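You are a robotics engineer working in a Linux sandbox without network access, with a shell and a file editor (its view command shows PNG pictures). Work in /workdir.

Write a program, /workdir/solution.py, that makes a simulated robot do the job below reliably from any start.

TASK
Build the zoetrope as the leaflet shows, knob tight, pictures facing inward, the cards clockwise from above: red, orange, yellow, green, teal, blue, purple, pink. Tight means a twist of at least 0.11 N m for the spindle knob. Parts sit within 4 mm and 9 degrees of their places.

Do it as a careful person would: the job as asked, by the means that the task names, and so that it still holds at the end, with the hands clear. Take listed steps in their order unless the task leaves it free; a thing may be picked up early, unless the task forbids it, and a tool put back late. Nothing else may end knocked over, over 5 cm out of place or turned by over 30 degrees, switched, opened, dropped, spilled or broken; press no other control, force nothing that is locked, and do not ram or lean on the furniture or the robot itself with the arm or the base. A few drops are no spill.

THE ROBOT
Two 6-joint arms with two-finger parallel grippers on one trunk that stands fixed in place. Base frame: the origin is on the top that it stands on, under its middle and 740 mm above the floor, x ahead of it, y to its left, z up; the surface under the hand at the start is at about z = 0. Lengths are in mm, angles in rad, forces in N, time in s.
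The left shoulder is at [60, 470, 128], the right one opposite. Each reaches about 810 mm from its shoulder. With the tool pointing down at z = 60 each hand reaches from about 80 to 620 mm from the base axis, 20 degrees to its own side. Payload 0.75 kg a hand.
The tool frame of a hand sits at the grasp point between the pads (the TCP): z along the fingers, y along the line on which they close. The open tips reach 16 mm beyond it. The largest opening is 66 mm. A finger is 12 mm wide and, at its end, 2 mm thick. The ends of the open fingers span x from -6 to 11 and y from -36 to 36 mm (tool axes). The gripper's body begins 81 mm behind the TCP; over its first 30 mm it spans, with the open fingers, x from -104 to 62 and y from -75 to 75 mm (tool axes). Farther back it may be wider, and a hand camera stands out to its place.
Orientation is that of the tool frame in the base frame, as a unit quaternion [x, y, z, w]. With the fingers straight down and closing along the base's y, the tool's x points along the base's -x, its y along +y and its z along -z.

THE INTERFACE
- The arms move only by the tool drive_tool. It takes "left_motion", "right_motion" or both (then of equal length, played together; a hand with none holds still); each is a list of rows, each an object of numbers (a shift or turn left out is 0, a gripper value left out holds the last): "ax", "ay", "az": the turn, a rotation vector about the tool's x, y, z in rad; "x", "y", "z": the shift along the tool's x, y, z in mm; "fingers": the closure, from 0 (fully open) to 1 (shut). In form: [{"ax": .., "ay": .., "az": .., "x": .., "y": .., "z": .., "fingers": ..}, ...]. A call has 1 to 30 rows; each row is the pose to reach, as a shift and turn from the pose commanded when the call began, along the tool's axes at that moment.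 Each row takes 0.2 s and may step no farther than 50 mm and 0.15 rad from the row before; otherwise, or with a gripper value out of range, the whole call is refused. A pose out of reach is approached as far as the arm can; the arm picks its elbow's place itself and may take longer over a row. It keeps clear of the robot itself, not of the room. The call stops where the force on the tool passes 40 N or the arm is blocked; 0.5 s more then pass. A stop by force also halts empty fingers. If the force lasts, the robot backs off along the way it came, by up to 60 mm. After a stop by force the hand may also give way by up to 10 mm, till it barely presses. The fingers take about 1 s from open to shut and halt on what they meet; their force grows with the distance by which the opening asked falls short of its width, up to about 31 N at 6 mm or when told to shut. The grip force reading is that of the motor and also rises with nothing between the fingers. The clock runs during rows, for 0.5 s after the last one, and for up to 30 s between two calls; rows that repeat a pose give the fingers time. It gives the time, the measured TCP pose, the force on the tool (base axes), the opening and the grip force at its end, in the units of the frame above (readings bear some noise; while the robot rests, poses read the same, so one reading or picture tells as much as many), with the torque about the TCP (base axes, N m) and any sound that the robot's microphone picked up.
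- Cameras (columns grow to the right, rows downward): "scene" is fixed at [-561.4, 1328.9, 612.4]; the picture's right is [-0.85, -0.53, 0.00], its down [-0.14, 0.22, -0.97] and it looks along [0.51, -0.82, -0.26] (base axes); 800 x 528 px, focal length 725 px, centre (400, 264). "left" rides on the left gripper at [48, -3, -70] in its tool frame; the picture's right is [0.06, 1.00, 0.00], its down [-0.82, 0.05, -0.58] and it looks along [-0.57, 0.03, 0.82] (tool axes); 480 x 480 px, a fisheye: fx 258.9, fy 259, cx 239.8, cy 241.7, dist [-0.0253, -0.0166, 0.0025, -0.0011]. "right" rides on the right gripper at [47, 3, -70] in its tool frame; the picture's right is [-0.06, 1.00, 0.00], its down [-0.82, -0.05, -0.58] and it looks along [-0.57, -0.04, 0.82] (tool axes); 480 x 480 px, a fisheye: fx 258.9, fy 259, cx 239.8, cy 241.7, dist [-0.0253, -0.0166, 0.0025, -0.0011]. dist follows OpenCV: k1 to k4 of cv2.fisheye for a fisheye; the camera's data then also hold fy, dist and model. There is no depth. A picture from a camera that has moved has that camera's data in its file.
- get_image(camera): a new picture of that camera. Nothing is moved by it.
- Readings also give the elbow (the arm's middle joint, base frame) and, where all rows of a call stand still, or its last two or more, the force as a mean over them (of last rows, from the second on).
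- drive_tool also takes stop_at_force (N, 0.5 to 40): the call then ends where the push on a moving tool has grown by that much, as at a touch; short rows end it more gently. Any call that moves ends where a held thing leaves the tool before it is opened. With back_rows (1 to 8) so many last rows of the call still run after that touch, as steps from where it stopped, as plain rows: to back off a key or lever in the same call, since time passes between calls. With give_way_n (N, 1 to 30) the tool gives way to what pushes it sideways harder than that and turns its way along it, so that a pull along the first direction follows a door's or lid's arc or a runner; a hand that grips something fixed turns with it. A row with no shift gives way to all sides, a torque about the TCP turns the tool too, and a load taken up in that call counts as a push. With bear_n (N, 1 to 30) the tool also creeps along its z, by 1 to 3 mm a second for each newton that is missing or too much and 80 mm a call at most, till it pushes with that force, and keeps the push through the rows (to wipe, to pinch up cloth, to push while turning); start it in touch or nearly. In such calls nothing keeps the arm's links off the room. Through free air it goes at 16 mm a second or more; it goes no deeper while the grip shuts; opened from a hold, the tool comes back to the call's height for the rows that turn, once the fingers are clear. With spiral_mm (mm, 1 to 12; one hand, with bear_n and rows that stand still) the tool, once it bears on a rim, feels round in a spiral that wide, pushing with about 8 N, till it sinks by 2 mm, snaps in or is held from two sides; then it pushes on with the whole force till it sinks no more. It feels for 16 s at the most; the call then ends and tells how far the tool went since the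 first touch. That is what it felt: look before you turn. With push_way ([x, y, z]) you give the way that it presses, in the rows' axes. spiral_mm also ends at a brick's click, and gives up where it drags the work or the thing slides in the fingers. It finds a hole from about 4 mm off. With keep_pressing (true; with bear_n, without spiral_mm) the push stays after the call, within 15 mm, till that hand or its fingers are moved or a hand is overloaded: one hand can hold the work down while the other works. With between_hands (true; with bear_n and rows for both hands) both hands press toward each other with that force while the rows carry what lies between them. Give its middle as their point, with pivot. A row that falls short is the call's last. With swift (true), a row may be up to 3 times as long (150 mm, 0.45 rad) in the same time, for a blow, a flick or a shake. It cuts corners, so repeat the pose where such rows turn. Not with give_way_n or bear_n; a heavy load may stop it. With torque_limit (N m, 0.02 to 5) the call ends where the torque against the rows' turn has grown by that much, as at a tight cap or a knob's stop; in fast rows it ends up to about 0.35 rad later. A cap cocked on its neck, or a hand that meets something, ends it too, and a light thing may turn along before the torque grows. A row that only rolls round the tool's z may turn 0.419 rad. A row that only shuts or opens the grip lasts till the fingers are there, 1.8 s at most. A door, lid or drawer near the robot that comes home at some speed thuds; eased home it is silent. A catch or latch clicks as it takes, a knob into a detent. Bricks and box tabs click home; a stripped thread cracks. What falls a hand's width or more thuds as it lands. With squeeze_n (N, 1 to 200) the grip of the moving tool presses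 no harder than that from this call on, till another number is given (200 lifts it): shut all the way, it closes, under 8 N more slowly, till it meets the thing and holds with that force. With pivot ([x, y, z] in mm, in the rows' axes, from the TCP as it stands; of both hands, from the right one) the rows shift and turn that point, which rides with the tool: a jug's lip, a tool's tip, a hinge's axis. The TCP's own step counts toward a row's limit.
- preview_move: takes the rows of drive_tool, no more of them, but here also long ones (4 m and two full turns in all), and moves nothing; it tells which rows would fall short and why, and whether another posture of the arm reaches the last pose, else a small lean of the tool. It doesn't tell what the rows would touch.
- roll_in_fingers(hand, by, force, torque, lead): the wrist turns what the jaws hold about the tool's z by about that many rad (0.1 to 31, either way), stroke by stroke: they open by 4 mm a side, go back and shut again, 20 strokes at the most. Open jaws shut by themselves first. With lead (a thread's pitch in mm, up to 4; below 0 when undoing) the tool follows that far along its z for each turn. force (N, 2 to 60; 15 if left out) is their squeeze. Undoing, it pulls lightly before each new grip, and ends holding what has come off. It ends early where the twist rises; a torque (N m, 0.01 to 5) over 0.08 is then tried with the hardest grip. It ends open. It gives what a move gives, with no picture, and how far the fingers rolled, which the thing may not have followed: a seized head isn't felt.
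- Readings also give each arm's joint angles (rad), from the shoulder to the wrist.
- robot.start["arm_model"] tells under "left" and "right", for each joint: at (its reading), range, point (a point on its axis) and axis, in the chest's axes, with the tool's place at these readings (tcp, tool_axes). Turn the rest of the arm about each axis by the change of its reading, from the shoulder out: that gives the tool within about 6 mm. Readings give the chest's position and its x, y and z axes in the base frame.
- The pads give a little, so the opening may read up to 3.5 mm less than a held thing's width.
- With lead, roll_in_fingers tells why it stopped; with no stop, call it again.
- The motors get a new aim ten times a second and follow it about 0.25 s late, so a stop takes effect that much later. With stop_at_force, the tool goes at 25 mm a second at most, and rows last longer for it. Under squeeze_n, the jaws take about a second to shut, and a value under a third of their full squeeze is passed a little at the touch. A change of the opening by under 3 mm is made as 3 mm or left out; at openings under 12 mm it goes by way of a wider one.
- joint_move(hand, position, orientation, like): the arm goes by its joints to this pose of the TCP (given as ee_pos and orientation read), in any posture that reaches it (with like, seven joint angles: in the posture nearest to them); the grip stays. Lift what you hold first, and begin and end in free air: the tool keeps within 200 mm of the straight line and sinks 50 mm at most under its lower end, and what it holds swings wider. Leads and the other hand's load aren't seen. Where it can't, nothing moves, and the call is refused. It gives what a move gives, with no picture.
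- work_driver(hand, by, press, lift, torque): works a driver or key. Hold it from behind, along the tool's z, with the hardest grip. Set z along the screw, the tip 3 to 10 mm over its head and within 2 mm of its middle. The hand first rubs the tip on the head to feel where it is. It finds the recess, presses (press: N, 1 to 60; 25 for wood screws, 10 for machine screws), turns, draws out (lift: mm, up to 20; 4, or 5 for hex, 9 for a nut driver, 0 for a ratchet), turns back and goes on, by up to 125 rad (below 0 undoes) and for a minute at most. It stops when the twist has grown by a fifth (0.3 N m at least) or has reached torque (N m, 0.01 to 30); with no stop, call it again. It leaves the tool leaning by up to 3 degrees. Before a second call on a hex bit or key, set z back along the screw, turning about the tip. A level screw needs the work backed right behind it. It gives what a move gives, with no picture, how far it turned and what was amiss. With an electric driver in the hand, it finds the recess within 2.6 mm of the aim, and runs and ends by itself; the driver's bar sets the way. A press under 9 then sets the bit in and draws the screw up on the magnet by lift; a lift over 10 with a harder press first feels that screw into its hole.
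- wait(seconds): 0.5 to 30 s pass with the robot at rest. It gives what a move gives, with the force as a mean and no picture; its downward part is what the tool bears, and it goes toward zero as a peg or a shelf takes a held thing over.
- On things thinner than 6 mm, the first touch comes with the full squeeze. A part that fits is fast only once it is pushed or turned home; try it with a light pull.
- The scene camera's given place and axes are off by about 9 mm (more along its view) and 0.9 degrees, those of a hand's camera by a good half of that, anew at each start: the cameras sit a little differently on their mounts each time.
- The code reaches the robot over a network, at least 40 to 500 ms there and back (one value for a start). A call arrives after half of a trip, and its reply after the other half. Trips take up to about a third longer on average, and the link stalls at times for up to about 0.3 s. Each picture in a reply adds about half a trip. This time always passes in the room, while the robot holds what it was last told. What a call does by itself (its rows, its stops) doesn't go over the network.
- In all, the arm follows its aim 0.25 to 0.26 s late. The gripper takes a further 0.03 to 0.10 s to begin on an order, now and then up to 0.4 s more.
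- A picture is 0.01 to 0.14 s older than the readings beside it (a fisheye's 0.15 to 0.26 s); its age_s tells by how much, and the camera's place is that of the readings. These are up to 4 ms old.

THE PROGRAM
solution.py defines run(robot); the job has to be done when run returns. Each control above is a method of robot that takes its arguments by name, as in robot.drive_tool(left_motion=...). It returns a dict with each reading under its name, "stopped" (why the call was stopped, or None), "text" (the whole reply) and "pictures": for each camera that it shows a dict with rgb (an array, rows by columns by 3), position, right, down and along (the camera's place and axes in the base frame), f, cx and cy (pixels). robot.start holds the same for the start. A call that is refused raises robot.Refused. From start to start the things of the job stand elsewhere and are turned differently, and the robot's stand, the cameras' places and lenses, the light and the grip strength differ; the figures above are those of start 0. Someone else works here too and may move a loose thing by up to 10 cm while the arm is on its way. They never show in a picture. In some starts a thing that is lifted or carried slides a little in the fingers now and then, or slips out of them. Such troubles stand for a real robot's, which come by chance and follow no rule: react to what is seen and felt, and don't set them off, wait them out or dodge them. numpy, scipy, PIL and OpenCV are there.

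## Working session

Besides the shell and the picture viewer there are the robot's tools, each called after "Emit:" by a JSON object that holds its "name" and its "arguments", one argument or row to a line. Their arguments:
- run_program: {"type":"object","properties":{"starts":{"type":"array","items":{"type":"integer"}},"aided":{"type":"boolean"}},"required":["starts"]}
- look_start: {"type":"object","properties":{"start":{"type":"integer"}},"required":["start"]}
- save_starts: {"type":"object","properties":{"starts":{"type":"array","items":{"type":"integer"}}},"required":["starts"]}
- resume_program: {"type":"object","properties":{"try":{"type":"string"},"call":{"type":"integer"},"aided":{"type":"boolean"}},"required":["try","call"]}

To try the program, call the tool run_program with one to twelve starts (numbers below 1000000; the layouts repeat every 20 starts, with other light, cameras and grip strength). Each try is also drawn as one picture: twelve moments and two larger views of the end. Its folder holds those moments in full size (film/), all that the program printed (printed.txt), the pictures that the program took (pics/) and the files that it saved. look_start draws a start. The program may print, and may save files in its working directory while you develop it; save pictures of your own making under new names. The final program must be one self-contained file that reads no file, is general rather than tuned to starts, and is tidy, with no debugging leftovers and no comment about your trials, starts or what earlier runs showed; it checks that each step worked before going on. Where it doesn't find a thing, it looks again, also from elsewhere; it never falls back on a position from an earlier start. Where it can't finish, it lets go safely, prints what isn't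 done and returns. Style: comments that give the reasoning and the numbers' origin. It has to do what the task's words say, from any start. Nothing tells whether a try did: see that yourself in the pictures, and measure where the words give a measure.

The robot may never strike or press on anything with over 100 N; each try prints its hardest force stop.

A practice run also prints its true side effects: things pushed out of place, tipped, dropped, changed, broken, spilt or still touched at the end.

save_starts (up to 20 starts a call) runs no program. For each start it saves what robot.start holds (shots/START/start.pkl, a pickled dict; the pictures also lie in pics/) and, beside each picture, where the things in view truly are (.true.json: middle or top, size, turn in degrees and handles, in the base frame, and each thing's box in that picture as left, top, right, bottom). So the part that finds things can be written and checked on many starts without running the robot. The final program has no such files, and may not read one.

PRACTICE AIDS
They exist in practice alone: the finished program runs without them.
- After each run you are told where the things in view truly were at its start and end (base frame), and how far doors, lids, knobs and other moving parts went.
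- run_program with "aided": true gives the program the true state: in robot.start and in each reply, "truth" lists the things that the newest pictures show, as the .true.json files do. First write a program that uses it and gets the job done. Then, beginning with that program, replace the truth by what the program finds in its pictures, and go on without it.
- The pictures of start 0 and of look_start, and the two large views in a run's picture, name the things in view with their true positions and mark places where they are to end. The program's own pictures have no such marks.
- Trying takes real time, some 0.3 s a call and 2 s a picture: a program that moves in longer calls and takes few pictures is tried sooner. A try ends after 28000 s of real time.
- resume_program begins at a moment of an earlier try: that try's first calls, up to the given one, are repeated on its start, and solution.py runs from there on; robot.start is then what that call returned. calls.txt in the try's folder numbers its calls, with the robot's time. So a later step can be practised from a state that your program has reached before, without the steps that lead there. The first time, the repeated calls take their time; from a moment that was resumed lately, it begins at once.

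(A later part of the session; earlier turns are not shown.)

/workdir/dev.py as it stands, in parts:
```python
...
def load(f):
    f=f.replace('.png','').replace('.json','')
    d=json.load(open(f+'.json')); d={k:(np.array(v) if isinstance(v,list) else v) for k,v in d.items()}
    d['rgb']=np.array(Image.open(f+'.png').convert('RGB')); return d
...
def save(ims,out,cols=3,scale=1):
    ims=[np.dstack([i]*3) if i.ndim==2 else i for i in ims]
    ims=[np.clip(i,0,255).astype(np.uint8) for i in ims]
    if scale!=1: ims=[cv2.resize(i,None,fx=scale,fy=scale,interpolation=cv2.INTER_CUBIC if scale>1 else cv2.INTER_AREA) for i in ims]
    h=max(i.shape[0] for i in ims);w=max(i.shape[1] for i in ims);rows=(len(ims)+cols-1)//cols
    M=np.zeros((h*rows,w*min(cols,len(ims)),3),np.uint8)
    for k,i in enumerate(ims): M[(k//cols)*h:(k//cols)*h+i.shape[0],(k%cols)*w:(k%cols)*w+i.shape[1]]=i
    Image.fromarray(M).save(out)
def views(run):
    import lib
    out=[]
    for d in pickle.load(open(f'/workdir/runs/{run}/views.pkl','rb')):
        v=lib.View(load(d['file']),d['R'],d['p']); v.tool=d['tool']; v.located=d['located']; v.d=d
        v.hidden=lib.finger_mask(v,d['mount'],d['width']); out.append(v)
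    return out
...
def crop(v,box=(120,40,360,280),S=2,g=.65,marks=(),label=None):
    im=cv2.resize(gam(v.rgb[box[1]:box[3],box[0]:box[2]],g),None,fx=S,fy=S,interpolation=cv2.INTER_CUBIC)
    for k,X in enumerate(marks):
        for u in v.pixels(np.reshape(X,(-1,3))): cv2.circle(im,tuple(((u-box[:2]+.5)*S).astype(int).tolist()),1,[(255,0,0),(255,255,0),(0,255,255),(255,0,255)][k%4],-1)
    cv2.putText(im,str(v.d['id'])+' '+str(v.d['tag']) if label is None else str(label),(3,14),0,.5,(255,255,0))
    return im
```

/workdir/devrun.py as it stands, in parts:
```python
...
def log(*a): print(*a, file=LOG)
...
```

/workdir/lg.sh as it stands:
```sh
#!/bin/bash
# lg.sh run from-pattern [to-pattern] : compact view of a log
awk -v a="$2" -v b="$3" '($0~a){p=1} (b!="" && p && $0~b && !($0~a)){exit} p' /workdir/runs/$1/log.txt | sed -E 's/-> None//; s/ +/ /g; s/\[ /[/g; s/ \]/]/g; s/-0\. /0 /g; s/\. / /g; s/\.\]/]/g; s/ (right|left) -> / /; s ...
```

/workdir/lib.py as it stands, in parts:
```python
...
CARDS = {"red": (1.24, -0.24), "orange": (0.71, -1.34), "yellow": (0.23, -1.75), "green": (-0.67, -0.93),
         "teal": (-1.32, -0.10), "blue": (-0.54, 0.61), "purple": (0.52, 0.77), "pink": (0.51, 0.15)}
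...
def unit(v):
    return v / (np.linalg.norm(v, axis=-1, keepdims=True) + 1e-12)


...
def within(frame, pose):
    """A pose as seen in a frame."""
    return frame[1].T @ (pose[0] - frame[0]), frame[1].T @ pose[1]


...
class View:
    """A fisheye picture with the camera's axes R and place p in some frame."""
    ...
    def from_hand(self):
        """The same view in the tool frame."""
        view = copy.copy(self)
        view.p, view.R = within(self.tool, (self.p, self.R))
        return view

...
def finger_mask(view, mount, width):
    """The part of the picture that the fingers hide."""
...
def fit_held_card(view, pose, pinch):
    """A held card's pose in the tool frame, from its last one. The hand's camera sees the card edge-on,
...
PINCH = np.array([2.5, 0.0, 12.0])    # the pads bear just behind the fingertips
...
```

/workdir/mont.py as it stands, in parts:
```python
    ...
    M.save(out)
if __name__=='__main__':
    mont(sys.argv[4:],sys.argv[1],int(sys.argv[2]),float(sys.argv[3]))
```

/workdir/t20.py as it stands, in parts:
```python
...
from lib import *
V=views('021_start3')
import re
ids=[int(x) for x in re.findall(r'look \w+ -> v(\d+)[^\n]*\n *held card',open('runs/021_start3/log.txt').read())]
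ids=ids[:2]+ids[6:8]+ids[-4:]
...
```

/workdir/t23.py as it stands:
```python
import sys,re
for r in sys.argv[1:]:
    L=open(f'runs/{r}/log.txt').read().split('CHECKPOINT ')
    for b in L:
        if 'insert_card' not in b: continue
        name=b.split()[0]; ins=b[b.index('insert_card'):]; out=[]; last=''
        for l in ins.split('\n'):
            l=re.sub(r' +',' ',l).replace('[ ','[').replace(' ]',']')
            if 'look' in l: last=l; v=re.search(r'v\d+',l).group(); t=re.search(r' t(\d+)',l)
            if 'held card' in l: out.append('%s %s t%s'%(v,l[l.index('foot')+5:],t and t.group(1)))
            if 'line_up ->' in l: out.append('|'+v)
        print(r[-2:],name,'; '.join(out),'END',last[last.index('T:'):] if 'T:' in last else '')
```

Emit:
{"name": "run_program", "arguments": {
  "starts": [0,1,2,4,6,7,8,12],
  "aided": true
}}

```text
start 0: the program ran to its end; ended at 151 s after 106 calls; force stops 0; side effects: none; picture: runs/022_start0/film.png
truly, at the start (base frame, mm): bearing collar middle [252.0, -110.0, 15.0], turned 69.0 degrees; slotted turntable middle [285.0, 259.0, 22.0], turned 104.0 degrees; red picture card middle [433.0, 161.0, 49.0], turned -90.0 degrees; orange picture card middle [348.0, -199.0, 49.0], turned -90.0 degrees; yellow picture card middle [433.0, -184.0, 49.0], turned -90.0 degrees; green picture card middle [433.0, 91.0, 49.0], turned -90.0 degrees; teal picture card middle [348.0, -284.0, 49.0], turned -90.0 degrees; blue picture card middle [433.0, -324.0, 49.0], turned -90.0 degrees; purple picture card middle [433.0, 231.0, 49.0], turned -90.0 degrees; pink picture card middle [433.0, -254.0, 49.0], turned -90.0 degrees; spindle stand middle [358.0, -49.0, 45.0], turned -90.0 degrees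; zoetrope kit board middle [348.0, -49.0, 13.0], turned -90.0 degrees; zoetrope leaflet middle [627.0, -104.0, 133.0], turned -84.0 degrees
truly, at the end (base frame, mm): slotted turntable middle [358.0, -49.0, 56.0], turned 89.0 degrees; red picture card middle [433.0, 161.0, 49.0], turned -90.0 degrees; orange picture card middle [348.0, -199.0, 49.0], turned -90.0 degrees; yellow picture card middle [433.0, -184.0, 49.0], turned -90.0 degrees; green picture card middle [433.0, 91.0, 49.0], turned -90.0 degrees; teal picture card middle [348.0, -284.0, 49.0], turned -90.0 degrees; blue picture card middle [433.0, -324.0, 49.0], turned -90.0 degrees; purple picture card middle [433.0, 231.0, 49.0], turned -90.0 degrees; pink picture card middle [433.0, -254.0, 49.0], turned -90.0 degrees; spindle knob middle [470.0, -397.0, 10.0], turned 97.0 degrees; spindle stand middle [358.0, -49.0, 45.0], turned -90.0 degrees; zoetrope kit board middle [348.0, -49.0, 13.0], turned -90.0 degrees
Not finished: no way of the hands leads there

start 1: the program ran to its end; ended at 1207 s after 1001 calls; force stops 0; side effects: none; picture: runs/022_start1/film.png
truly, at the start (base frame, mm): bearing collar middle [135.0, -113.0, 8.0], turned 36.0 degrees; slotted turntable middle [264.0, 150.0, 22.0], turned -115.0 degrees; red picture card middle [433.0, 161.0, 49.0], turned -90.0 degrees; orange picture card middle [348.0, -199.0, 49.0], turned -90.0 degrees; yellow picture card middle [433.0, -184.0, 49.0], turned -90.0 degrees; green picture card middle [433.0, 91.0, 49.0], turned -90.0 degrees; teal picture card middle [348.0, -284.0, 49.0], turned -90.0 degrees; blue picture card middle [433.0, -324.0, 49.0], turned -90.0 degrees; purple picture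 card middle [433.0, 231.0, 49.0], turned -90.0 degrees; pink picture card middle [433.0, -254.0, 49.0], turned -90.0 degrees; spindle knob middle [275.0, -103.0, 14.0], turned 178.0 degrees; spindle stand middle [358.0, -49.0, 45.0], turned -90.0 degrees; zoetrope kit board middle [348.0, -49.0, 13.0], turned -90.0 degrees; zoetrope leaflet middle [653.0, -136.0, 133.0], turned -94.0 degrees
truly, at the end (base frame, mm): slotted turntable middle [358.0, -49.0, 56.0], turned 92.0 degrees; red picture card middle [360.0, -111.0, 81.0], turned -178.0 degrees; orange picture card middle [315.0, -94.0, 81.0], turned 137.0 degrees; yellow picture card middle [296.0, -51.0, 81.0], turned 93.0 degrees; green picture card middle [312.0, -7.0, 81.0], turned 48.0 degrees; teal picture card middle [355.0, 13.0, 81.0], turned 2.0 degrees; blue picture card middle [400.0, -3.0, 81.0], turned -42.0 degrees; purple picture card middle [419.0, -46.0, 81.0], turned -87.0 degrees; pink picture card middle [403.0, -91.0, 81.0], turned -133.0 degrees; spindle knob middle [358.0, -49.0, 79.0], turned -149.0 degrees; spindle stand middle [358.0, -49.0, 45.0], turned -90.0 degrees; zoetrope kit board middle [348.0, -49.0, 13.0], turned -90.0 degrees

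start 2: the program ran to its end; ended at 1323 s after 869 calls; force stops 0; side effects: none; picture: runs/022_start2/film.png
truly, at the start (base frame, mm): bearing collar middle [209.0, -67.0, 15.0], turned -21.0 degrees; slotted turntable middle [250.0, 272.0, 22.0], turned 2.0 degrees; red picture card middle [383.0, 161.0, 49.0], turned -90.0 degrees; orange picture card middle [298.0, -199.0, 49.0], turned -90.0 degrees; yellow picture card middle [383.0, -184.0, 49.0], turned -90.0 degrees; green picture card middle [383.0, 91.0, 49.0], turned -90.0 degrees; teal picture card middle [298.0, -284.0, 49.0], turned -90.0 degrees; blue picture card middle [383.0, -324.0, 49.0], turned -90.0 degrees; purple picture card middle [383.0, 231.0, 49.0], turned -90.0 degrees; pink picture card middle [383.0, -254.0, 49.0], turned -90.0 degrees; spindle knob middle [173.0, -219.0, 14.0], turned -122.0 degrees; spindle stand middle [308.0, -49.0, 45.0], turned -90.0 degrees; zoetrope kit board middle [298.0, -49.0, 13.0], turned -90.0 degrees; zoetrope leaflet middle [603.0, 17.0, 133.0], turned -85.0 degrees
truly, at the end (base frame, mm): slotted turntable middle [307.0, -50.0, 56.0], turned -136.0 degrees; red picture card middle [306.0, -111.0, 81.0], turned 179.0 degrees; orange picture card middle [262.0, -93.0, 81.0], turned 134.0 degrees; yellow picture card middle [245.0, -49.0, 81.0], turned 89.0 degrees; green picture card middle [266.0, -7.0, 81.0], turned 44.0 degrees; teal picture card middle [308.0, 12.0, 81.0], turned 0.0 degrees; blue picture card middle [351.0, -6.0, 81.0], turned -46.0 degrees; purple picture card middle [369.0, -50.0, 81.0], turned -91.0 degrees; pink picture card middle [350.0, -94.0, 81.0], turned -135.0 degrees; spindle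 knob middle [307.0, -50.0, 79.0], turned -116.0 degrees; zoetrope kit board middle [298.0, -49.0, 13.0], turned -90.0 degrees

start 4: the program ran to its end; ended at 1408 s after 1064 calls; force stops 0; side effects: none; picture: runs/022_start4/film.png
truly, at the start (base frame, mm): bearing collar middle [211.0, -168.0, 13.0], turned -104.0 degrees; slotted turntable middle [306.0, 122.0, 22.0], turned 34.0 degrees; red picture card middle [433.0, 161.0, 49.0], turned -90.0 degrees; orange picture card middle [348.0, -199.0, 49.0], turned -90.0 degrees; yellow picture card middle [433.0, -184.0, 49.0], turned -90.0 degrees; green picture card middle [433.0, 91.0, 49.0], turned -90.0 degrees; teal picture card middle [348.0, -284.0, 49.0], turned -90.0 degrees; blue picture card middle [433.0, -324.0, 49.0], turned -90.0 degrees; purple picture card middle [433.0, 231.0, 49.0], turned -90.0 degrees; pink picture card middle [433.0, -254.0, 49.0], turned -90.0 degrees; spindle knob middle [475.0, -325.0, 14.0], turned -132.0 degrees; spindle stand middle [358.0, -49.0, 45.0], turned -90.0 degrees; zoetrope kit board middle [348.0, -49.0, 13.0], turned -90.0 degrees; zoetrope leaflet middle [648.0, -51.0, 133.0], turned -81.0 degrees
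truly, at the end (base frame, mm): slotted turntable middle [358.0, -49.0, 56.0], turned -91.0 degrees; red picture card middle [357.0, -111.0, 81.0], turned 179.0 degrees; orange picture card middle [313.0, -92.0, 81.0], turned 134.0 degrees; yellow picture card middle [296.0, -48.0, 81.0], turned 89.0 degrees; green picture card middle [316.0, -7.0, 81.0], turned 44.0 degrees; teal picture card middle [359.0, 13.0, 81.0], turned -2.0 degrees; blue picture card middle [402.0, -6.0, 81.0], turned -46.0 degrees; purple picture card middle [419.0, -50.0, 81.0], turned -91.0 degrees; pink picture card middle [400.0, -94.0, 81.0], turned -136.0 degrees; spindle knob middle [358.0, -49.0, 79.0], turned 109.0 degrees; spindle stand middle [358.0, -49.0, 45.0], turned -90.0 degrees; zoetrope kit board middle [348.0, -49.0, 13.0], turned -90.0 degrees

start 6: the program ran to its end; ended at 455 s after 459 calls; force stops 0; side effects: none; picture: runs/022_start6/film.png
truly, at the start (base frame, mm): bearing collar middle [222.0, -131.0, 15.0], turned 47.0 degrees; slotted turntable middle [252.0, 188.0, 22.0], turned 120.0 degrees; red picture card middle [433.0, 161.0, 49.0], turned -90.0 degrees; orange picture card middle [348.0, -199.0, 49.0], turned -90.0 degrees; yellow picture card middle [433.0, -184.0, 49.0], turned -90.0 degrees; green picture card middle [433.0, 91.0, 49.0], turned -90.0 degrees; teal picture card middle [348.0, -284.0, 49.0], turned -90.0 degrees; blue picture card middle [433.0, -324.0, 49.0], turned -90.0 degrees; purple picture card middle [433.0, 231.0, 49.0], turned -90.0 degrees; pink picture card middle [433.0, -254.0, 49.0], turned -90.0 degrees; spindle knob middle [212.0, 7.0, 11.0], turned 74.0 degrees; spindle stand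 middle [358.0, -49.0, 45.0], turned -90.0 degrees; zoetrope kit board middle [348.0, -49.0, 13.0], turned -90.0 degrees; zoetrope leaflet middle [633.0, 58.0, 133.0], turned -89.0 degrees
truly, at the end (base frame, mm): bearing collar middle [357.0, -50.0, 33.0], turned 42.0 degrees; slotted turntable middle [252.0, 188.0, 22.0], turned 120.0 degrees; red picture card middle [433.0, 161.0, 49.0], turned -90.0 degrees; orange picture card middle [348.0, -199.0, 49.0], turned -90.0 degrees; yellow picture card middle [433.0, -184.0, 49.0], turned -90.0 degrees; green picture card middle [433.0, 91.0, 49.0], turned -90.0 degrees; teal picture card middle [348.0, -284.0, 49.0], turned -90.0 degrees; blue picture card middle [433.0, -324.0, 49.0], turned -90.0 degrees; purple picture card middle [433.0, 231.0, 49.0], turned -90.0 degrees; pink picture card middle [433.0, -254.0, 49.0], turned -90.0 degrees; spindle knob middle [212.0, 7.0, 11.0], turned 74.0 degrees; spindle stand middle [358.0, -50.0, 45.0], turned -90.0 degrees; zoetrope kit board middle [348.0, -49.0, 13.0], turned -90.0 degrees
Not finished: the knob is nowhere to be seen

start 7: the program ran to its end; ended at 1252 s after 756 calls; force stops 0; side effects: none; picture: runs/022_start7/film.png
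truly, at the start (base frame, mm): bearing collar middle [144.0, -52.0, 8.0], turned -139.0 degrees; slotted turntable middle [245.0, 132.0, 22.0], turned 103.0 degrees; red picture card middle [433.0, 161.0, 49.0], turned -90.0 degrees; orange picture card middle [348.0, -199.0, 49.0], turned -90.0 degrees; yellow picture card middle [433.0, -184.0, 49.0], turned -90.0 degrees; green picture card middle [433.0, 91.0, 49.0], turned -90.0 degrees; teal picture card middle [348.0, -284.0, 49.0], turned -90.0 degrees; blue picture card middle [433.0, -324.0, 49.0], turned -90.0 degrees; purple picture card middle [433.0, 231.0, 49.0], turned -90.0 degrees; pink picture card middle [433.0, -254.0, 49.0], turned -90.0 degrees; spindle knob middle [271.0, -193.0, 14.0], turned 1.0 degrees; spindle stand middle [358.0, -49.0, 45.0], turned -90.0 degrees; zoetrope kit board middle [348.0, -49.0, 13.0], turned -90.0 degrees; zoetrope leaflet middle [636.0, -33.0, 133.0], turned -93.0 degrees
truly, at the end (base frame, mm): slotted turntable middle [358.0, -49.0, 56.0], turned -42.0 degrees; red picture card middle [362.0, -111.0, 81.0], turned -177.0 degrees; orange picture card middle [319.0, -93.0, 81.0], turned 138.0 degrees; yellow picture card middle [299.0, -52.0, 81.0], turned 93.0 degrees; green picture card middle [314.0, -10.0, 81.0], turned 48.0 degrees; teal picture card middle [354.0, 13.0, 81.0], turned 3.0 degrees; blue picture card middle [399.0, -3.0, 81.0], turned -41.0 degrees; purple picture card middle [420.0, -45.0, 81.0], turned -87.0 degrees; pink picture card middle [404.0, -90.0, 81.0], turned -131.0 degrees; spindle knob middle [358.0, -49.0, 79.0], turned 20.0 degrees; spindle stand middle [358.0, -49.0, 45.0], turned -90.0 degrees; zoetrope kit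 board middle [348.0, -49.0, 13.0], turned -90.0 degrees

start 8: the program ran to its end; ended at 1130 s after 812 calls; force stops 0; side effects: none; picture: runs/022_start8/film.png
truly, at the start (base frame, mm): bearing collar middle [157.0, -163.0, 8.0], turned 150.0 degrees; slotted turntable middle [269.0, 170.0, 22.0], turned -80.0 degrees; red picture card middle [433.0, 161.0, 49.0], turned -90.0 degrees; orange picture card middle [348.0, -199.0, 49.0], turned -90.0 degrees; yellow picture card middle [433.0, -184.0, 49.0], turned -90.0 degrees; green picture card middle [433.0, 91.0, 49.0], turned -90.0 degrees; teal picture card middle [348.0, -284.0, 49.0], turned -90.0 degrees; blue picture card middle [433.0, -324.0, 49.0], turned -90.0 degrees; purple picture card middle [433.0, 231.0, 49.0], turned -90.0 degrees; pink picture card middle [433.0, -254.0, 49.0], turned -90.0 degrees; spindle knob middle [476.0, -203.0, 14.0], turned -29.0 degrees; spindle stand middle [358.0, -49.0, 45.0], turned -90.0 degrees; zoetrope kit board middle [348.0, -49.0, 13.0], turned -90.0 degrees; zoetrope leaflet middle [639.0, 69.0, 133.0], turned -92.0 degrees
truly, at the end (base frame, mm): slotted turntable middle [358.0, -48.0, 56.0], turned 136.0 degrees; red picture card middle [359.0, -110.0, 81.0], turned -180.0 degrees; orange picture card middle [315.0, -92.0, 81.0], turned 136.0 degrees; yellow picture card middle [296.0, -48.0, 81.0], turned 91.0 degrees; green picture card middle [314.0, -4.0, 81.0], turned 46.0 degrees; teal picture card middle [358.0, 14.0, 81.0], turned 1.0 degrees; blue picture card middle [402.0, -3.0, 81.0], turned -44.0 degrees; purple picture card middle [420.0, -47.0, 81.0], turned -89.0 degrees; pink picture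 card middle [403.0, -91.0, 81.0], turned -134.0 degrees; spindle knob middle [358.0, -48.0, 79.0], turned -147.0 degrees; spindle stand middle [358.0, -48.0, 45.0], turned -90.0 degrees; zoetrope kit board middle [348.0, -48.0, 13.0], turned -90.0 degrees

start 12: the program ran to its end; ended at 579 s after 422 calls; force stops 0; side effects: none; picture: runs/022_start12/film.png
truly, at the start (base frame, mm): bearing collar middle [137.0, -70.0, 8.0], turned 68.0 degrees; slotted turntable middle [320.0, 271.0, 22.0], turned -171.0 degrees; red picture card middle [433.0, 161.0, 49.0], turned -90.0 degrees; orange picture card middle [348.0, -199.0, 49.0], turned -90.0 degrees; yellow picture card middle [433.0, -184.0, 49.0], turned -90.0 degrees; green picture card middle [433.0, 91.0, 49.0], turned -90.0 degrees; teal picture card middle [348.0, -284.0, 49.0], turned -90.0 degrees; blue picture card middle [433.0, -324.0, 49.0], turned -90.0 degrees; purple picture card middle [433.0, 231.0, 49.0], turned -90.0 degrees; pink picture card middle [433.0, -254.0, 49.0], turned -90.0 degrees; spindle knob middle [280.0, -53.0, 14.0], turned 98.0 degrees; spindle stand middle [358.0, -49.0, 45.0], turned -90.0 degrees; zoetrope kit board middle [348.0, -49.0, 13.0], turned -90.0 degrees; zoetrope leaflet middle [639.0, -21.0, 133.0], turned -98.0 degrees
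truly, at the end (base frame, mm): bearing collar middle [358.0, -49.0, 33.0], turned 19.0 degrees; slotted turntable middle [320.0, 271.0, 22.0], turned -171.0 degrees; red picture card middle [433.0, 161.0, 49.0], turned -90.0 degrees; orange picture card middle [348.0, -199.0, 49.0], turned -90.0 degrees; yellow picture card middle [433.0, -184.0, 49.0], turned -90.0 degrees; green picture card middle [433.0, 91.0, 49.0], turned -90.0 degrees; teal picture card middle [348.0, -284.0, 49.0], turned -90.0 degrees; blue picture card middle [433.0, -324.0, 49.0], turned -90.0 degrees; purple picture card middle [433.0, 231.0, 49.0], turned -90.0 degrees; pink picture card middle [433.0, -254.0, 49.0], turned -90.0 degrees; spindle knob middle [280.0, -53.0, 14.0], turned 98.0 degrees; spindle stand middle [358.0, -49.0, 45.0], turned -90.0 degrees; zoetrope kit board middle [348.0, -49.0, 13.0], turned -90.0 degrees
Not finished: the knob could not be picked up
```

```bash
cd /workdir; cat > sm.py <<'E'
import sys,re,glob,pickle,numpy as np
for d in sorted(glob.glob('runs/%s_*'%sys.argv[1]),key=lambda s:int(s.split('start')[1])):
    L=open(d+'/log.txt').read(); ls=L.split('\n')
    tr=[]
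    for l in ls:
        if 'TROUBLE' in l:
            m=l.split('TROUBLE ')[1]
            if not tr or tr[-1][1]!=m or l.startswith(tr[-1][0]): tr.append((l.split('TROUBLE')[0],m))
    ev=re.findall(r'\[(\d+) drive_tool[^\]]*\] stopped in row \d+ \(\w+ hand\): (?!the torque)([^;]*)',L)
    tw=re.findall(r'twist +-> ([-\d.]+)',L); kn=re.findall(r'KNOB T:.* y(-?\d+)',L)
    end=[l for l in ls if l.startswith('END')]
    V=pickle.load(open(d+'/views.pkl','rb')); T=V[-1]['truth']; c=np.array(T['slotted turntable']['centre'])
    cards=' '.join('%.0f/%d'%(np.hypot(*(np.array(t['centre'])-c)[:2])-62,t['tilt']) for n,t in ((n,T.get(n+' picture card')) for n in 'red orange yellow green teal blue purple pink'.split()) if t and t['centre'][2]>70)
    print(d[5:], end[0].split(']')[-1] if end else 'running','| unloc',L.count('UNLOC'),'| ring no',len(re.findall(r'ring \w+ False',L)),'| tw',' '.join(t[1:4] for t in tw),'| knob',*kn[-8:][::7],'| cards',cards)
    if tr or ev: print('    ',[m for _,m in tr],ev)
    snd=set(re.findall(r'(?:sound|heard|microphone)[^|\n]*',L))
    if snd: print('    ',snd)
E
python3 sm.py 022; grep -h " ring " runs/022_start7/log.txt | tail -8; python3 t23.py 022_start7 022_start2 | cut -c1-150
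```

```text
022_start0  106 150.8 30 | unloc 0 | ring no 0 | tw  | knob 97 | cards 
     ['no way of the hands leads there', 'no way of the hands leads there', 'no way of the hands leads there', 'no way of the hands leads there'] []
022_start1  1001 1206.8 266 | unloc 1 | ring no 0 | tw .00 .10 .14 .13 .15 .16 .19 .19 | knob -150 -149 | cards 0/0 0/0 0/0 0/0 0/0 0/0 -1/0 -0/0
     ['the right arm does not reach [ 13.   4. 112.]', 'the red card has missed its slot', 'the left hand does not come to rest where it should', 'the green card has missed its slot', 'the left hand does not come to rest where it should', 'the blue card has missed its slot'] []
022_start2  869 1322.7 233 | unloc 1 | ring no 1 | tw .00 .10 .12 .14 .14 .16 .17 .19 .18 | knob -117 -116 | cards -1/0 0/0 0/0 -3/5 0/0 0/0 0/0 -0/0
     ['the red card has missed its slot', 'the red card has missed its slot', 'the orange card has missed its slot', 'the green card has missed its slot', 'the green card has missed its slot', 'the green card has missed its slot'] []
022_start4  1064 1407.6 277 | unloc 5 | ring no 1 | tw .02 .13 .15 .17 .16 .18 .15 .20 .20 | knob 108 109 | cards 0/0 0/0 0/0 -3/4 0/0 -0/0 -1/0 -0/0
     ['the left hand does not come to rest where it should', 'the left hand does not come to rest where it should', 'the yellow card has missed its slot', 'the teal card has missed its slot'] []
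022_start6  459 455.1 93 | unloc 0 | ring no 0 | tw  | knob 74 | cards 
     ['the knob is nowhere to be seen', 'the knob is nowhere to be seen', 'the knob is nowhere to be seen', 'the knob is nowhere to be seen'] []
022_start7  756 1251.5 195 | unloc 0 | ring no 5 | tw .01 .14 .18 .18 | knob 19 20 | cards 0/0 -3/5 -3/5 -3/5 0/0 -0/0 0/0 -0/0
     ['the blue card has missed its slot', 'the blue card has missed its slot', 'the pink card has missed its slot'] []
022_start8  812 1129.9 216 | unloc 0 | ring no 0 | tw .01 .11 .12 .15 .17 .19 .17 .18 .19 | knob -147 -147 | cards 0/0 -0/0 0/0 0/0 0/0 1/0 0/0 0/0
     ['the teal card has missed its slot', 'the blue card has missed its slot', 'the pink card has missed its slot'] []
022_start12  422 579.3 111 | unloc 0 | ring no 0 | tw  | knob 98 | cards 
     ['the knob could not be picked up', 'the knob could not be picked up', 'the knob could not be picked up', 'the knob could not be picked up'] []
  ring red True 0.78 -0.6
  ring orange False 0.00 -2.5
  ring yellow False 0.00 -2.0
  ring green False 0.00 -2.9
  ring teal True 0.47 -1.2
  ring blue True 0.71 -0.9
  ring purple True 0.84 -0.8
  ring pink True 0.98 -1.3
t7 red v71 [28.8 -0.3 74.9] t0; |v77 END T:[53. 44. 81.] y-45 t1
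t7 orange v89 [28.5 0.3 72.3] t1; |v94 END T:[54. -43. 81.] y-133 t2
t7 yellow v104 [30.7 0.4 76.3] t1; |v107 END T:[52. -45. 80.] y-136 t1
t7 green v118 [27.2 -0.3 74.1] t0; |v122 END T:[53. 43. 82.] y-46 t2
t7 teal v134 [28.9 0.4 71.1] t1; |v139 END T:[53. -44. 80.] y-134 t0
t7 blue v151 [29.7 0.3 65.6] t0; |v155; v157 [29.9 0.4 64.9] t2; |v160; v162 [28.7 0.3 72.7] t2; |v166 END T:[57. -40. 81.] y-131 t2
t7 purple v176 [30.5 -0.2 77.1] t0; |v178 END T:[54. 44. 81.] y-46 t1
t7 pink v188 [28.6 0.3 72.8] t0; |v190; v192 [28.6 0.3 72.8] t2; |v194 END 
t2 red v76 [29.1 -0.1 74.4] t0; |v80; v82 [29.1 -0.1 74.6] t2; |v85; v87 [29.1 0.1 74.6] t2; |v91 END T:[55. 42. 82.] y-48 t1
t2 orange v104 [29. 0.1 73.5] t0; |v107; v109 [29. 0.1 73.5] t3; |v113 END T:[57. -40. 81.] y-130 t2
t2 yellow v125 [27.9 0.1 74.] t1; |v132 END T:[53. -44. 81.] y-135 t2
t2 green v144 [26.3 -0.3 74.7] t1; |v148; v150 [26.4 -0.1 75.] t4; |v153; v155 [26.5 -0.1 74.7] t4; |v160; v162 [26.5 -0.1 74.7] t3; |v165 END T:[52. 
t2 teal v175 [29. 0.2 73.7] t1; |v180 END T:[55. -42. 80.] y-132 t2
t2 blue v195 [30.8 0.2 74.1] t0; |v198 END T:[51. -46. 81.] y-136 t1
t2 purple v209 [29.8 -0.1 75.] t0; |v219 END T:[52. 44. 82.] y-45 t0
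t2 pink v229 [28.6 0.1 74.3] t0; |v232 END 
```

```bash
cd /workdir && cat > t24.py <<'E'
import pickle,numpy as np,sys
for r in sys.argv[1:]:
    V=pickle.load(open(f'runs/{r}/views.pkl','rb')); last={}
    for v in V:
        c=np.array(v['truth']['slotted turntable']['centre'])
        for n,t in v['truth'].items():
            if 'card' in n:
                rr=np.hypot(*(np.array(t['centre'])-c)[:2])
                if 78<t['centre'][2]<83 and 55<rr<68:
                    s=t['tilt']>=3
                    if last.get(n,False)!=s: print(r,v['id'],v['hand'],n,'tilt',t['tilt'],'r %.1f'%rr,'tool',v['tool'][0].round(),'w',v['width'],'call',v['n'])
                    last[n]=s
E
python3 t24.py 022_start7 022_start2 022_start4 022_start1 022_start8; ./lg.sh 022_start8 "CHECKPOINT teal" "CHECKPOINT blue" | sed -n '/insert_card/,$p' | grep -v see_stand
```

```text
022_start7 156 right green picture card tilt 4 r 62.2 tool [ 51. -45. 119.] w 1.8 call 612
022_start7 156 right teal picture card tilt 5 r 64.0 tool [ 51. -45. 119.] w 1.8 call 612
022_start7 157 right orange picture card tilt 5 r 58.7 tool [ 62. -60. 149.] w 1.8 call 616
022_start7 157 right green picture card tilt 0 r 62.2 tool [ 62. -60. 149.] w 1.8 call 616
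022_start7 157 right teal picture card tilt 0 r 62.0 tool [ 62. -60. 149.] w 1.8 call 616
022_start7 161 right green picture card tilt 5 r 63.7 tool [ 55. -43. 120.] w 1.8 call 628
022_start7 161 right teal picture card tilt 6 r 65.1 tool [ 55. -43. 120.] w 1.8 call 628
022_start7 162 right red picture card tilt 3 r 64.2 tool [ 64. -56. 149.] w 1.8 call 632
022_start7 162 right orange picture card tilt 0 r 61.6 tool [ 64. -56. 149.] w 1.8 call 632
022_start7 162 right green picture card tilt 0 r 62.4 tool [ 64. -56. 149.] w 1.8 call 632
022_start7 167 right red picture card tilt 1 r 62.1 tool [ 56. -41. 118.] w 1.8 call 647
022_start7 167 right orange picture card tilt 5 r 59.5 tool [ 56. -41. 118.] w 1.8 call 647
022_start7 172 right orange picture card tilt 0 r 62.0 tool [ 32. -23. 182.] w 66.0 call 668
022_start7 172 right yellow picture card tilt 3 r 63.7 tool [ 32. -23. 182.] w 66.0 call 668
022_start7 172 right teal picture card tilt 0 r 61.6 tool [ 32. -23. 182.] w 66.0 call 668
022_start7 179 left orange picture card tilt 4 r 60.0 tool [ 53.  45. 122.] w 1.8 call 692
022_start7 192 right green picture card tilt 5 r 59.5 tool [ 66. -56. 154.] w 1.8 call 741
022_start7 195 right red picture card tilt 4 r 64.1 tool [ 56. -41. 118.] w 1.8 call 750
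022_start7 196 right red picture card tilt 0 r 62.1 tool [ 30. -22. 181.] w 66.0 call 755
022_start2 154 left yellow picture card tilt 3 r 64.1 tool [ 53.  43. 124.] w 1.8 call 586
022_start2 155 left yellow picture card tilt 0 r 62.0 tool [ 63.  58. 158.] w 1.8 call 590
022_start2 161 left yellow picture card tilt 5 r 65.0 tool [ 53.  42. 123.] w 1.8 call 609
022_start2 171 right yellow picture card tilt 0 r 62.3 tool [ 26. -27. 189.] w 66.0 call 646
022_start2 233 right green picture card tilt 6 r 58.7 tool [ 51. -45. 119.] w 1.8 call 863
022_start4 176 right red picture card tilt 8 r 63.9 tool [ 55. -44. 120.] w 2.1 call 701
022_start4 176 right yellow picture card tilt 5 r 59.5 tool [ 55. -44. 120.] w 2.1 call 701
022_start4 177 right red picture card tilt 0 r 62.0 tool [ 65. -57. 147.] w 2.1 call 705
022_start4 181 right yellow picture card tilt 2 r 62.0 tool [ 56. -41. 120.] w 2.1 call 717
022_start4 278 right green picture card tilt 4 r 59.4 tool [ 25. -24. 185.] w 66.0 call 1063
022_start1 229 right teal picture card tilt 4 r 64.0 tool [ 53. -45. 126.] w 2.0 call 865
022_start1 230 right teal picture card tilt 0 r 62.0 tool [ 62. -60. 161.] w 2.0 call 869
022_start8 212 right purple picture card tilt 3 r 63.1 tool [ 55. -42. 125.] w 1.8 call 793
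022_start8 213 right purple picture card tilt 0 r 62.0 tool [ 65. -57. 158.] w 1.8 call 797
insert_card right [call 599 t 827]
move right ([63.8 -57 156] R[17 17.3 45.5]) err [-0.5 -2.3 1.5]
look v158 [64 -58.6 157.3][17.3 17.1 45] w1.8 T:[66 -56 120] y-135 t0
held card [-2.4 -0.1 0.9] foot [28.5 0.5 74.7]
move right ([52.5 -45.4 142.7] R[15.8 15.5 45.5]) 5 err [0.5 0.9 0.1]
line_up right [1.1 0.5] [call 603 t 835]
look v159 [52.8 -45.1 140.3][15.8 15.3 45.2] w1.8 T:[54 -44 103] y-135 t3
move right ([52.5 -45.3 132.6] R[15.8 15.5 45.6]) 3 err [0 0.8 -0.2]
look v160 [52.1 -44.6 131.5][15.6 15.5 45.7] w1.8 T:[53 -44 94] y-134 t3
look v161 [53.3 -45.7 131.8][15.9 15.2 45.3] w1.8 T:[55 -45 94] y-135 t3
look v162 [52.3 -45.8 131.8][15.7 15.2 45.2] w1.8 T:[54 -45 94] y-135 t3
line_up -> v162 
move right ([52.3 -45.9 119.1] R[15.7 15.2 45.3]) 3.0 err [0.6 1.3 4.6]
lower right v162 [28.5 0.5 74.7] 39.416 
look v163 [53 -44.1 123.9][16.1 15.7 45.5] w1.8 T:[54 -43 86] y-135 t2
insert_card TROUBLE the teal card has missed its slot
add_card TROUBLE the teal card has missed its slot
recover [call 617 t 846]
move right ([52.8 -44 153.9] R[16 15.7 45.5]) 6 err [0 0.3 1.9]
add_card teal [call 618 t 848]
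insert_card right [call 618 t 848]
move right ([63.9 -56.5 158.9] R[15.8 15.5 45.5]) err [1.1 -0.7 0.2]
look v164 [64.4 -57.4 158.2][16 15.6 45.1] w1.8 T:[66 -56 121] y-135 t2
held card [-2.4 -0.1 0.9] foot [28.6 0.5 74.7]
move right ([53.6 -44 142.4] R[15.5 15.9 46.8]) 5 err [-0.3 0 -0.6]
line_up right [1.1 0.5] [call 622 t 853]
look v165 [53.5 -44 141.9][15.3 16 46.7] w1.8 T:[55 -43 104] y-133 t3
move right ([53.6 -43.8 132.3] R[15.5 16 46.9]) 3 err [-0.1 0 -0.9]
look v166 [53.5 -43.5 130.1][15.3 15.9 46.9] w1.8 T:[55 -42 92] y-133 t3
line_up -> v166 
move right ([53.5 -43.7 119.3] R[15.4 15.9 46.9]) 3.0 err [0.9 0.7 1.8]
lower right v166 [28.6 0.5 74.7] 39.031 
look v167 [54 -42.7 120.6][15.5 16.2 46.8] w1.8 T:[55 -41 83] y-133 t2
grip 16 -> 15.900 
move right ([54.5 -42.6 156.3] R[15.6 16.3 46.8]) 8 err [-0.3 0.6 1.1]
```

```bash
cd /workdir && cat > t25.py <<'E'
from dev import *
from lib import *
import lib,sys,pickle
np.set_printoptions(precision=1,suppress=True,linewidth=200)
def one(d):
    v=lib.View(load(d['file']),d['R'],d['p']); v.tool=d['tool']; v.located=d['located']; v.d=d; v.hidden=lib.finger_mask(v,d['mount'],d['width']); return v
def cases(run):
    D=pickle.load(open(f'runs/{run}/views.pkl','rb')); L=open(f'runs/{run}/log.txt').read()
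    o=np.r_[D[0]['truth']['zoetrope kit board']['centre'][:2],0]
    for b in L.split('CHECKPOINT '):
        c=b.split()[0] if b.strip() else ''
        if c not in CARDS or 'insert_card' not in b: continue
        g=int(re.findall(r'line_up -> v(\d+)',b[:b.index('insert_card')])[-1]); ins=b[b.index('insert_card'):]
        top=np.array(D[g]['truth'][c+' picture card']['centre'])-o+[0,0,40]
        h=within(D[g]['tool'],(top,np.eye(3))); up=unit(h[1][:,2]*[1,0,1]); n=np.array([0,np.sign(h[1][1,0]),0]); prior=(h[0]*[1,0,1],np.c_[n,np.cross(up,n),up])
        first=ins.split('lower')[0]; ids=[int(x) for x in re.findall(r'look \w+ -> v(\d+)',first)]
        cen=np.array([within(D[i]['tool'],(np.array(D[i]['truth'][c+' picture card']['centre'])-o,np.eye(3)))[0] for i in ids])
        yield c,D,ids,prior,cen
if __name__=='__main__':
  ims=[]
  for run in ['021_start3','021_start5','022_start1','022_start2','022_start4','022_start7','022_start8']:
    for c,D,ids,prior,cen in cases(run):
        d=(cen.mean(0)-(prior[0]-40*prior[1][:,2]))@prior[1]; v=one(D[ids[0]]); f=fit_held_card(v,prior,PINCH); e=((f[0]-40*f[1][:,2])-cen.mean(0))@prior[1]
        if run[-1] in '378' or abs(d[1:]).max()>2: print(run[-1],c,D[ids[0]]['hand'][0],'true-prior(n,t,up)',d,'tilt',D[ids[0]]['truth'][c+' picture card']['tilt'],'fit-true',e)
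        if run in('022_start8','022_start7') and c in('teal','blue','green'):
            p=(cen.mean(0)+40*prior[1][:,2],prior[1]); vh=v.from_hand(); s=np.sign(within(p,(vh.p,vh.R))[0][1])
            ims.append(crop(vh,(205,70,275,330),4,marks=[p[0]+np.array([[x,y*s,z] for x in(-1.5,1.5) for y,z in((-22,0),(22,0),(22,-72),(22,-36))])@p[1].T]))
  save(ims,'v/a.png',6)
E
python3 t25.py
```

```text
3 red l true-prior(n,t,up) [ 0.3 -0.6 -0.5] tilt 1 fit-true [-0.3 -0.6 -1. ]
3 orange r true-prior(n,t,up) [-0.3 -0.4 -0.3] tilt 1 fit-true [ 0.3 -1.2 -2.5]
3 yellow r true-prior(n,t,up) [-0.2 -0.6 -0.6] tilt 1 fit-true [ 0.1 -0.4 -1.7]
3 green l true-prior(n,t,up) [ 0.2 -1.3 -0.3] tilt 1 fit-true [-0.3 -0.1 -0.9]
3 teal r true-prior(n,t,up) [-0.2  0.4 -0.4] tilt 1 fit-true [ 0.1 -0.5 -1.6]
3 blue r true-prior(n,t,up) [-0.2 -0.5 -0.4] tilt 1 fit-true [-0.1 -0.7 -1.9]
3 purple l true-prior(n,t,up) [-0.2 -0.2 -0. ] tilt 1 fit-true [ 0.1 -0.7 -1. ]
4 yellow r true-prior(n,t,up) [ 0.   0.4 -2.8] tilt 1 fit-true [-0.3 -1.5  7. ]
4 pink r true-prior(n,t,up) [-0.4  0.  -2.6] tilt 0 fit-true [ 0.3  0.8 -1.4]
7 red l true-prior(n,t,up) [-0.3  0.4 -0.5] tilt 0 fit-true [ 0.2 -1.1 -1.7]
7 orange r true-prior(n,t,up) [ 0.  -0.3 -0.4] tilt 1 fit-true [-0.1  0.8 -0.3]
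7 yellow r true-prior(n,t,up) [ 0.1 -0.  -4.3] tilt 1 fit-true [-0.3  0.6 -0.7]
7 green l true-prior(n,t,up) [-0.2  0.6 -0.9] tilt 0 fit-true [ 0.1 -1.1 -1.3]
7 teal r true-prior(n,t,up) [ 0.1 -0.7 -0.8] tilt 1 fit-true [-0.2  0.9  0. ]
7 blue r true-prior(n,t,up) [ 0.2 -0.  -0.5] tilt 0 fit-true [-0.3 -0.5  4.8]
7 purple l true-prior(n,t,up) [-0.   0.7 -3.9] tilt 0 fit-true [-0.1 -1.1 -1.9]
7 pink r true-prior(n,t,up) [ 0.2  0.7 -0.4] tilt 0 fit-true [-0.3  0.4 -0.6]
8 red l true-prior(n,t,up) [ 0.6 -0.4 -0.5] tilt 0 fit-true [-0.7 -0.6 -1.5]
8 orange r true-prior(n,t,up) [-0.4 -0.2 -0.5] tilt 0 fit-true [ 0.2  0.8 -2. ]
8 yellow r true-prior(n,t,up) [-0.1 -0.3 -5.8] tilt 0 fit-true [ 0.1  0.9 -2.4]
8 green l true-prior(n,t,up) [ 0.6 -1.3 -0.1] tilt 1 fit-true [-0.7 -0.2 -1.3]
8 teal r true-prior(n,t,up) [-0.  -0.4 -0.1] tilt 0 fit-true [-0.2  1.2 -2.3]
8 blue r true-prior(n,t,up) [-0.  -0.2 -0.3] tilt 0 fit-true [-0.2  1.  -2.4]
8 purple l true-prior(n,t,up) [ 0.7 -0.1 -0.5] tilt 0 fit-true [-0.7 -0.9 -1.5]
8 pink r true-prior(n,t,up) [-0.1 -0.9 -3.3] tilt 0 fit-true [0.  1.1 0.8]
```

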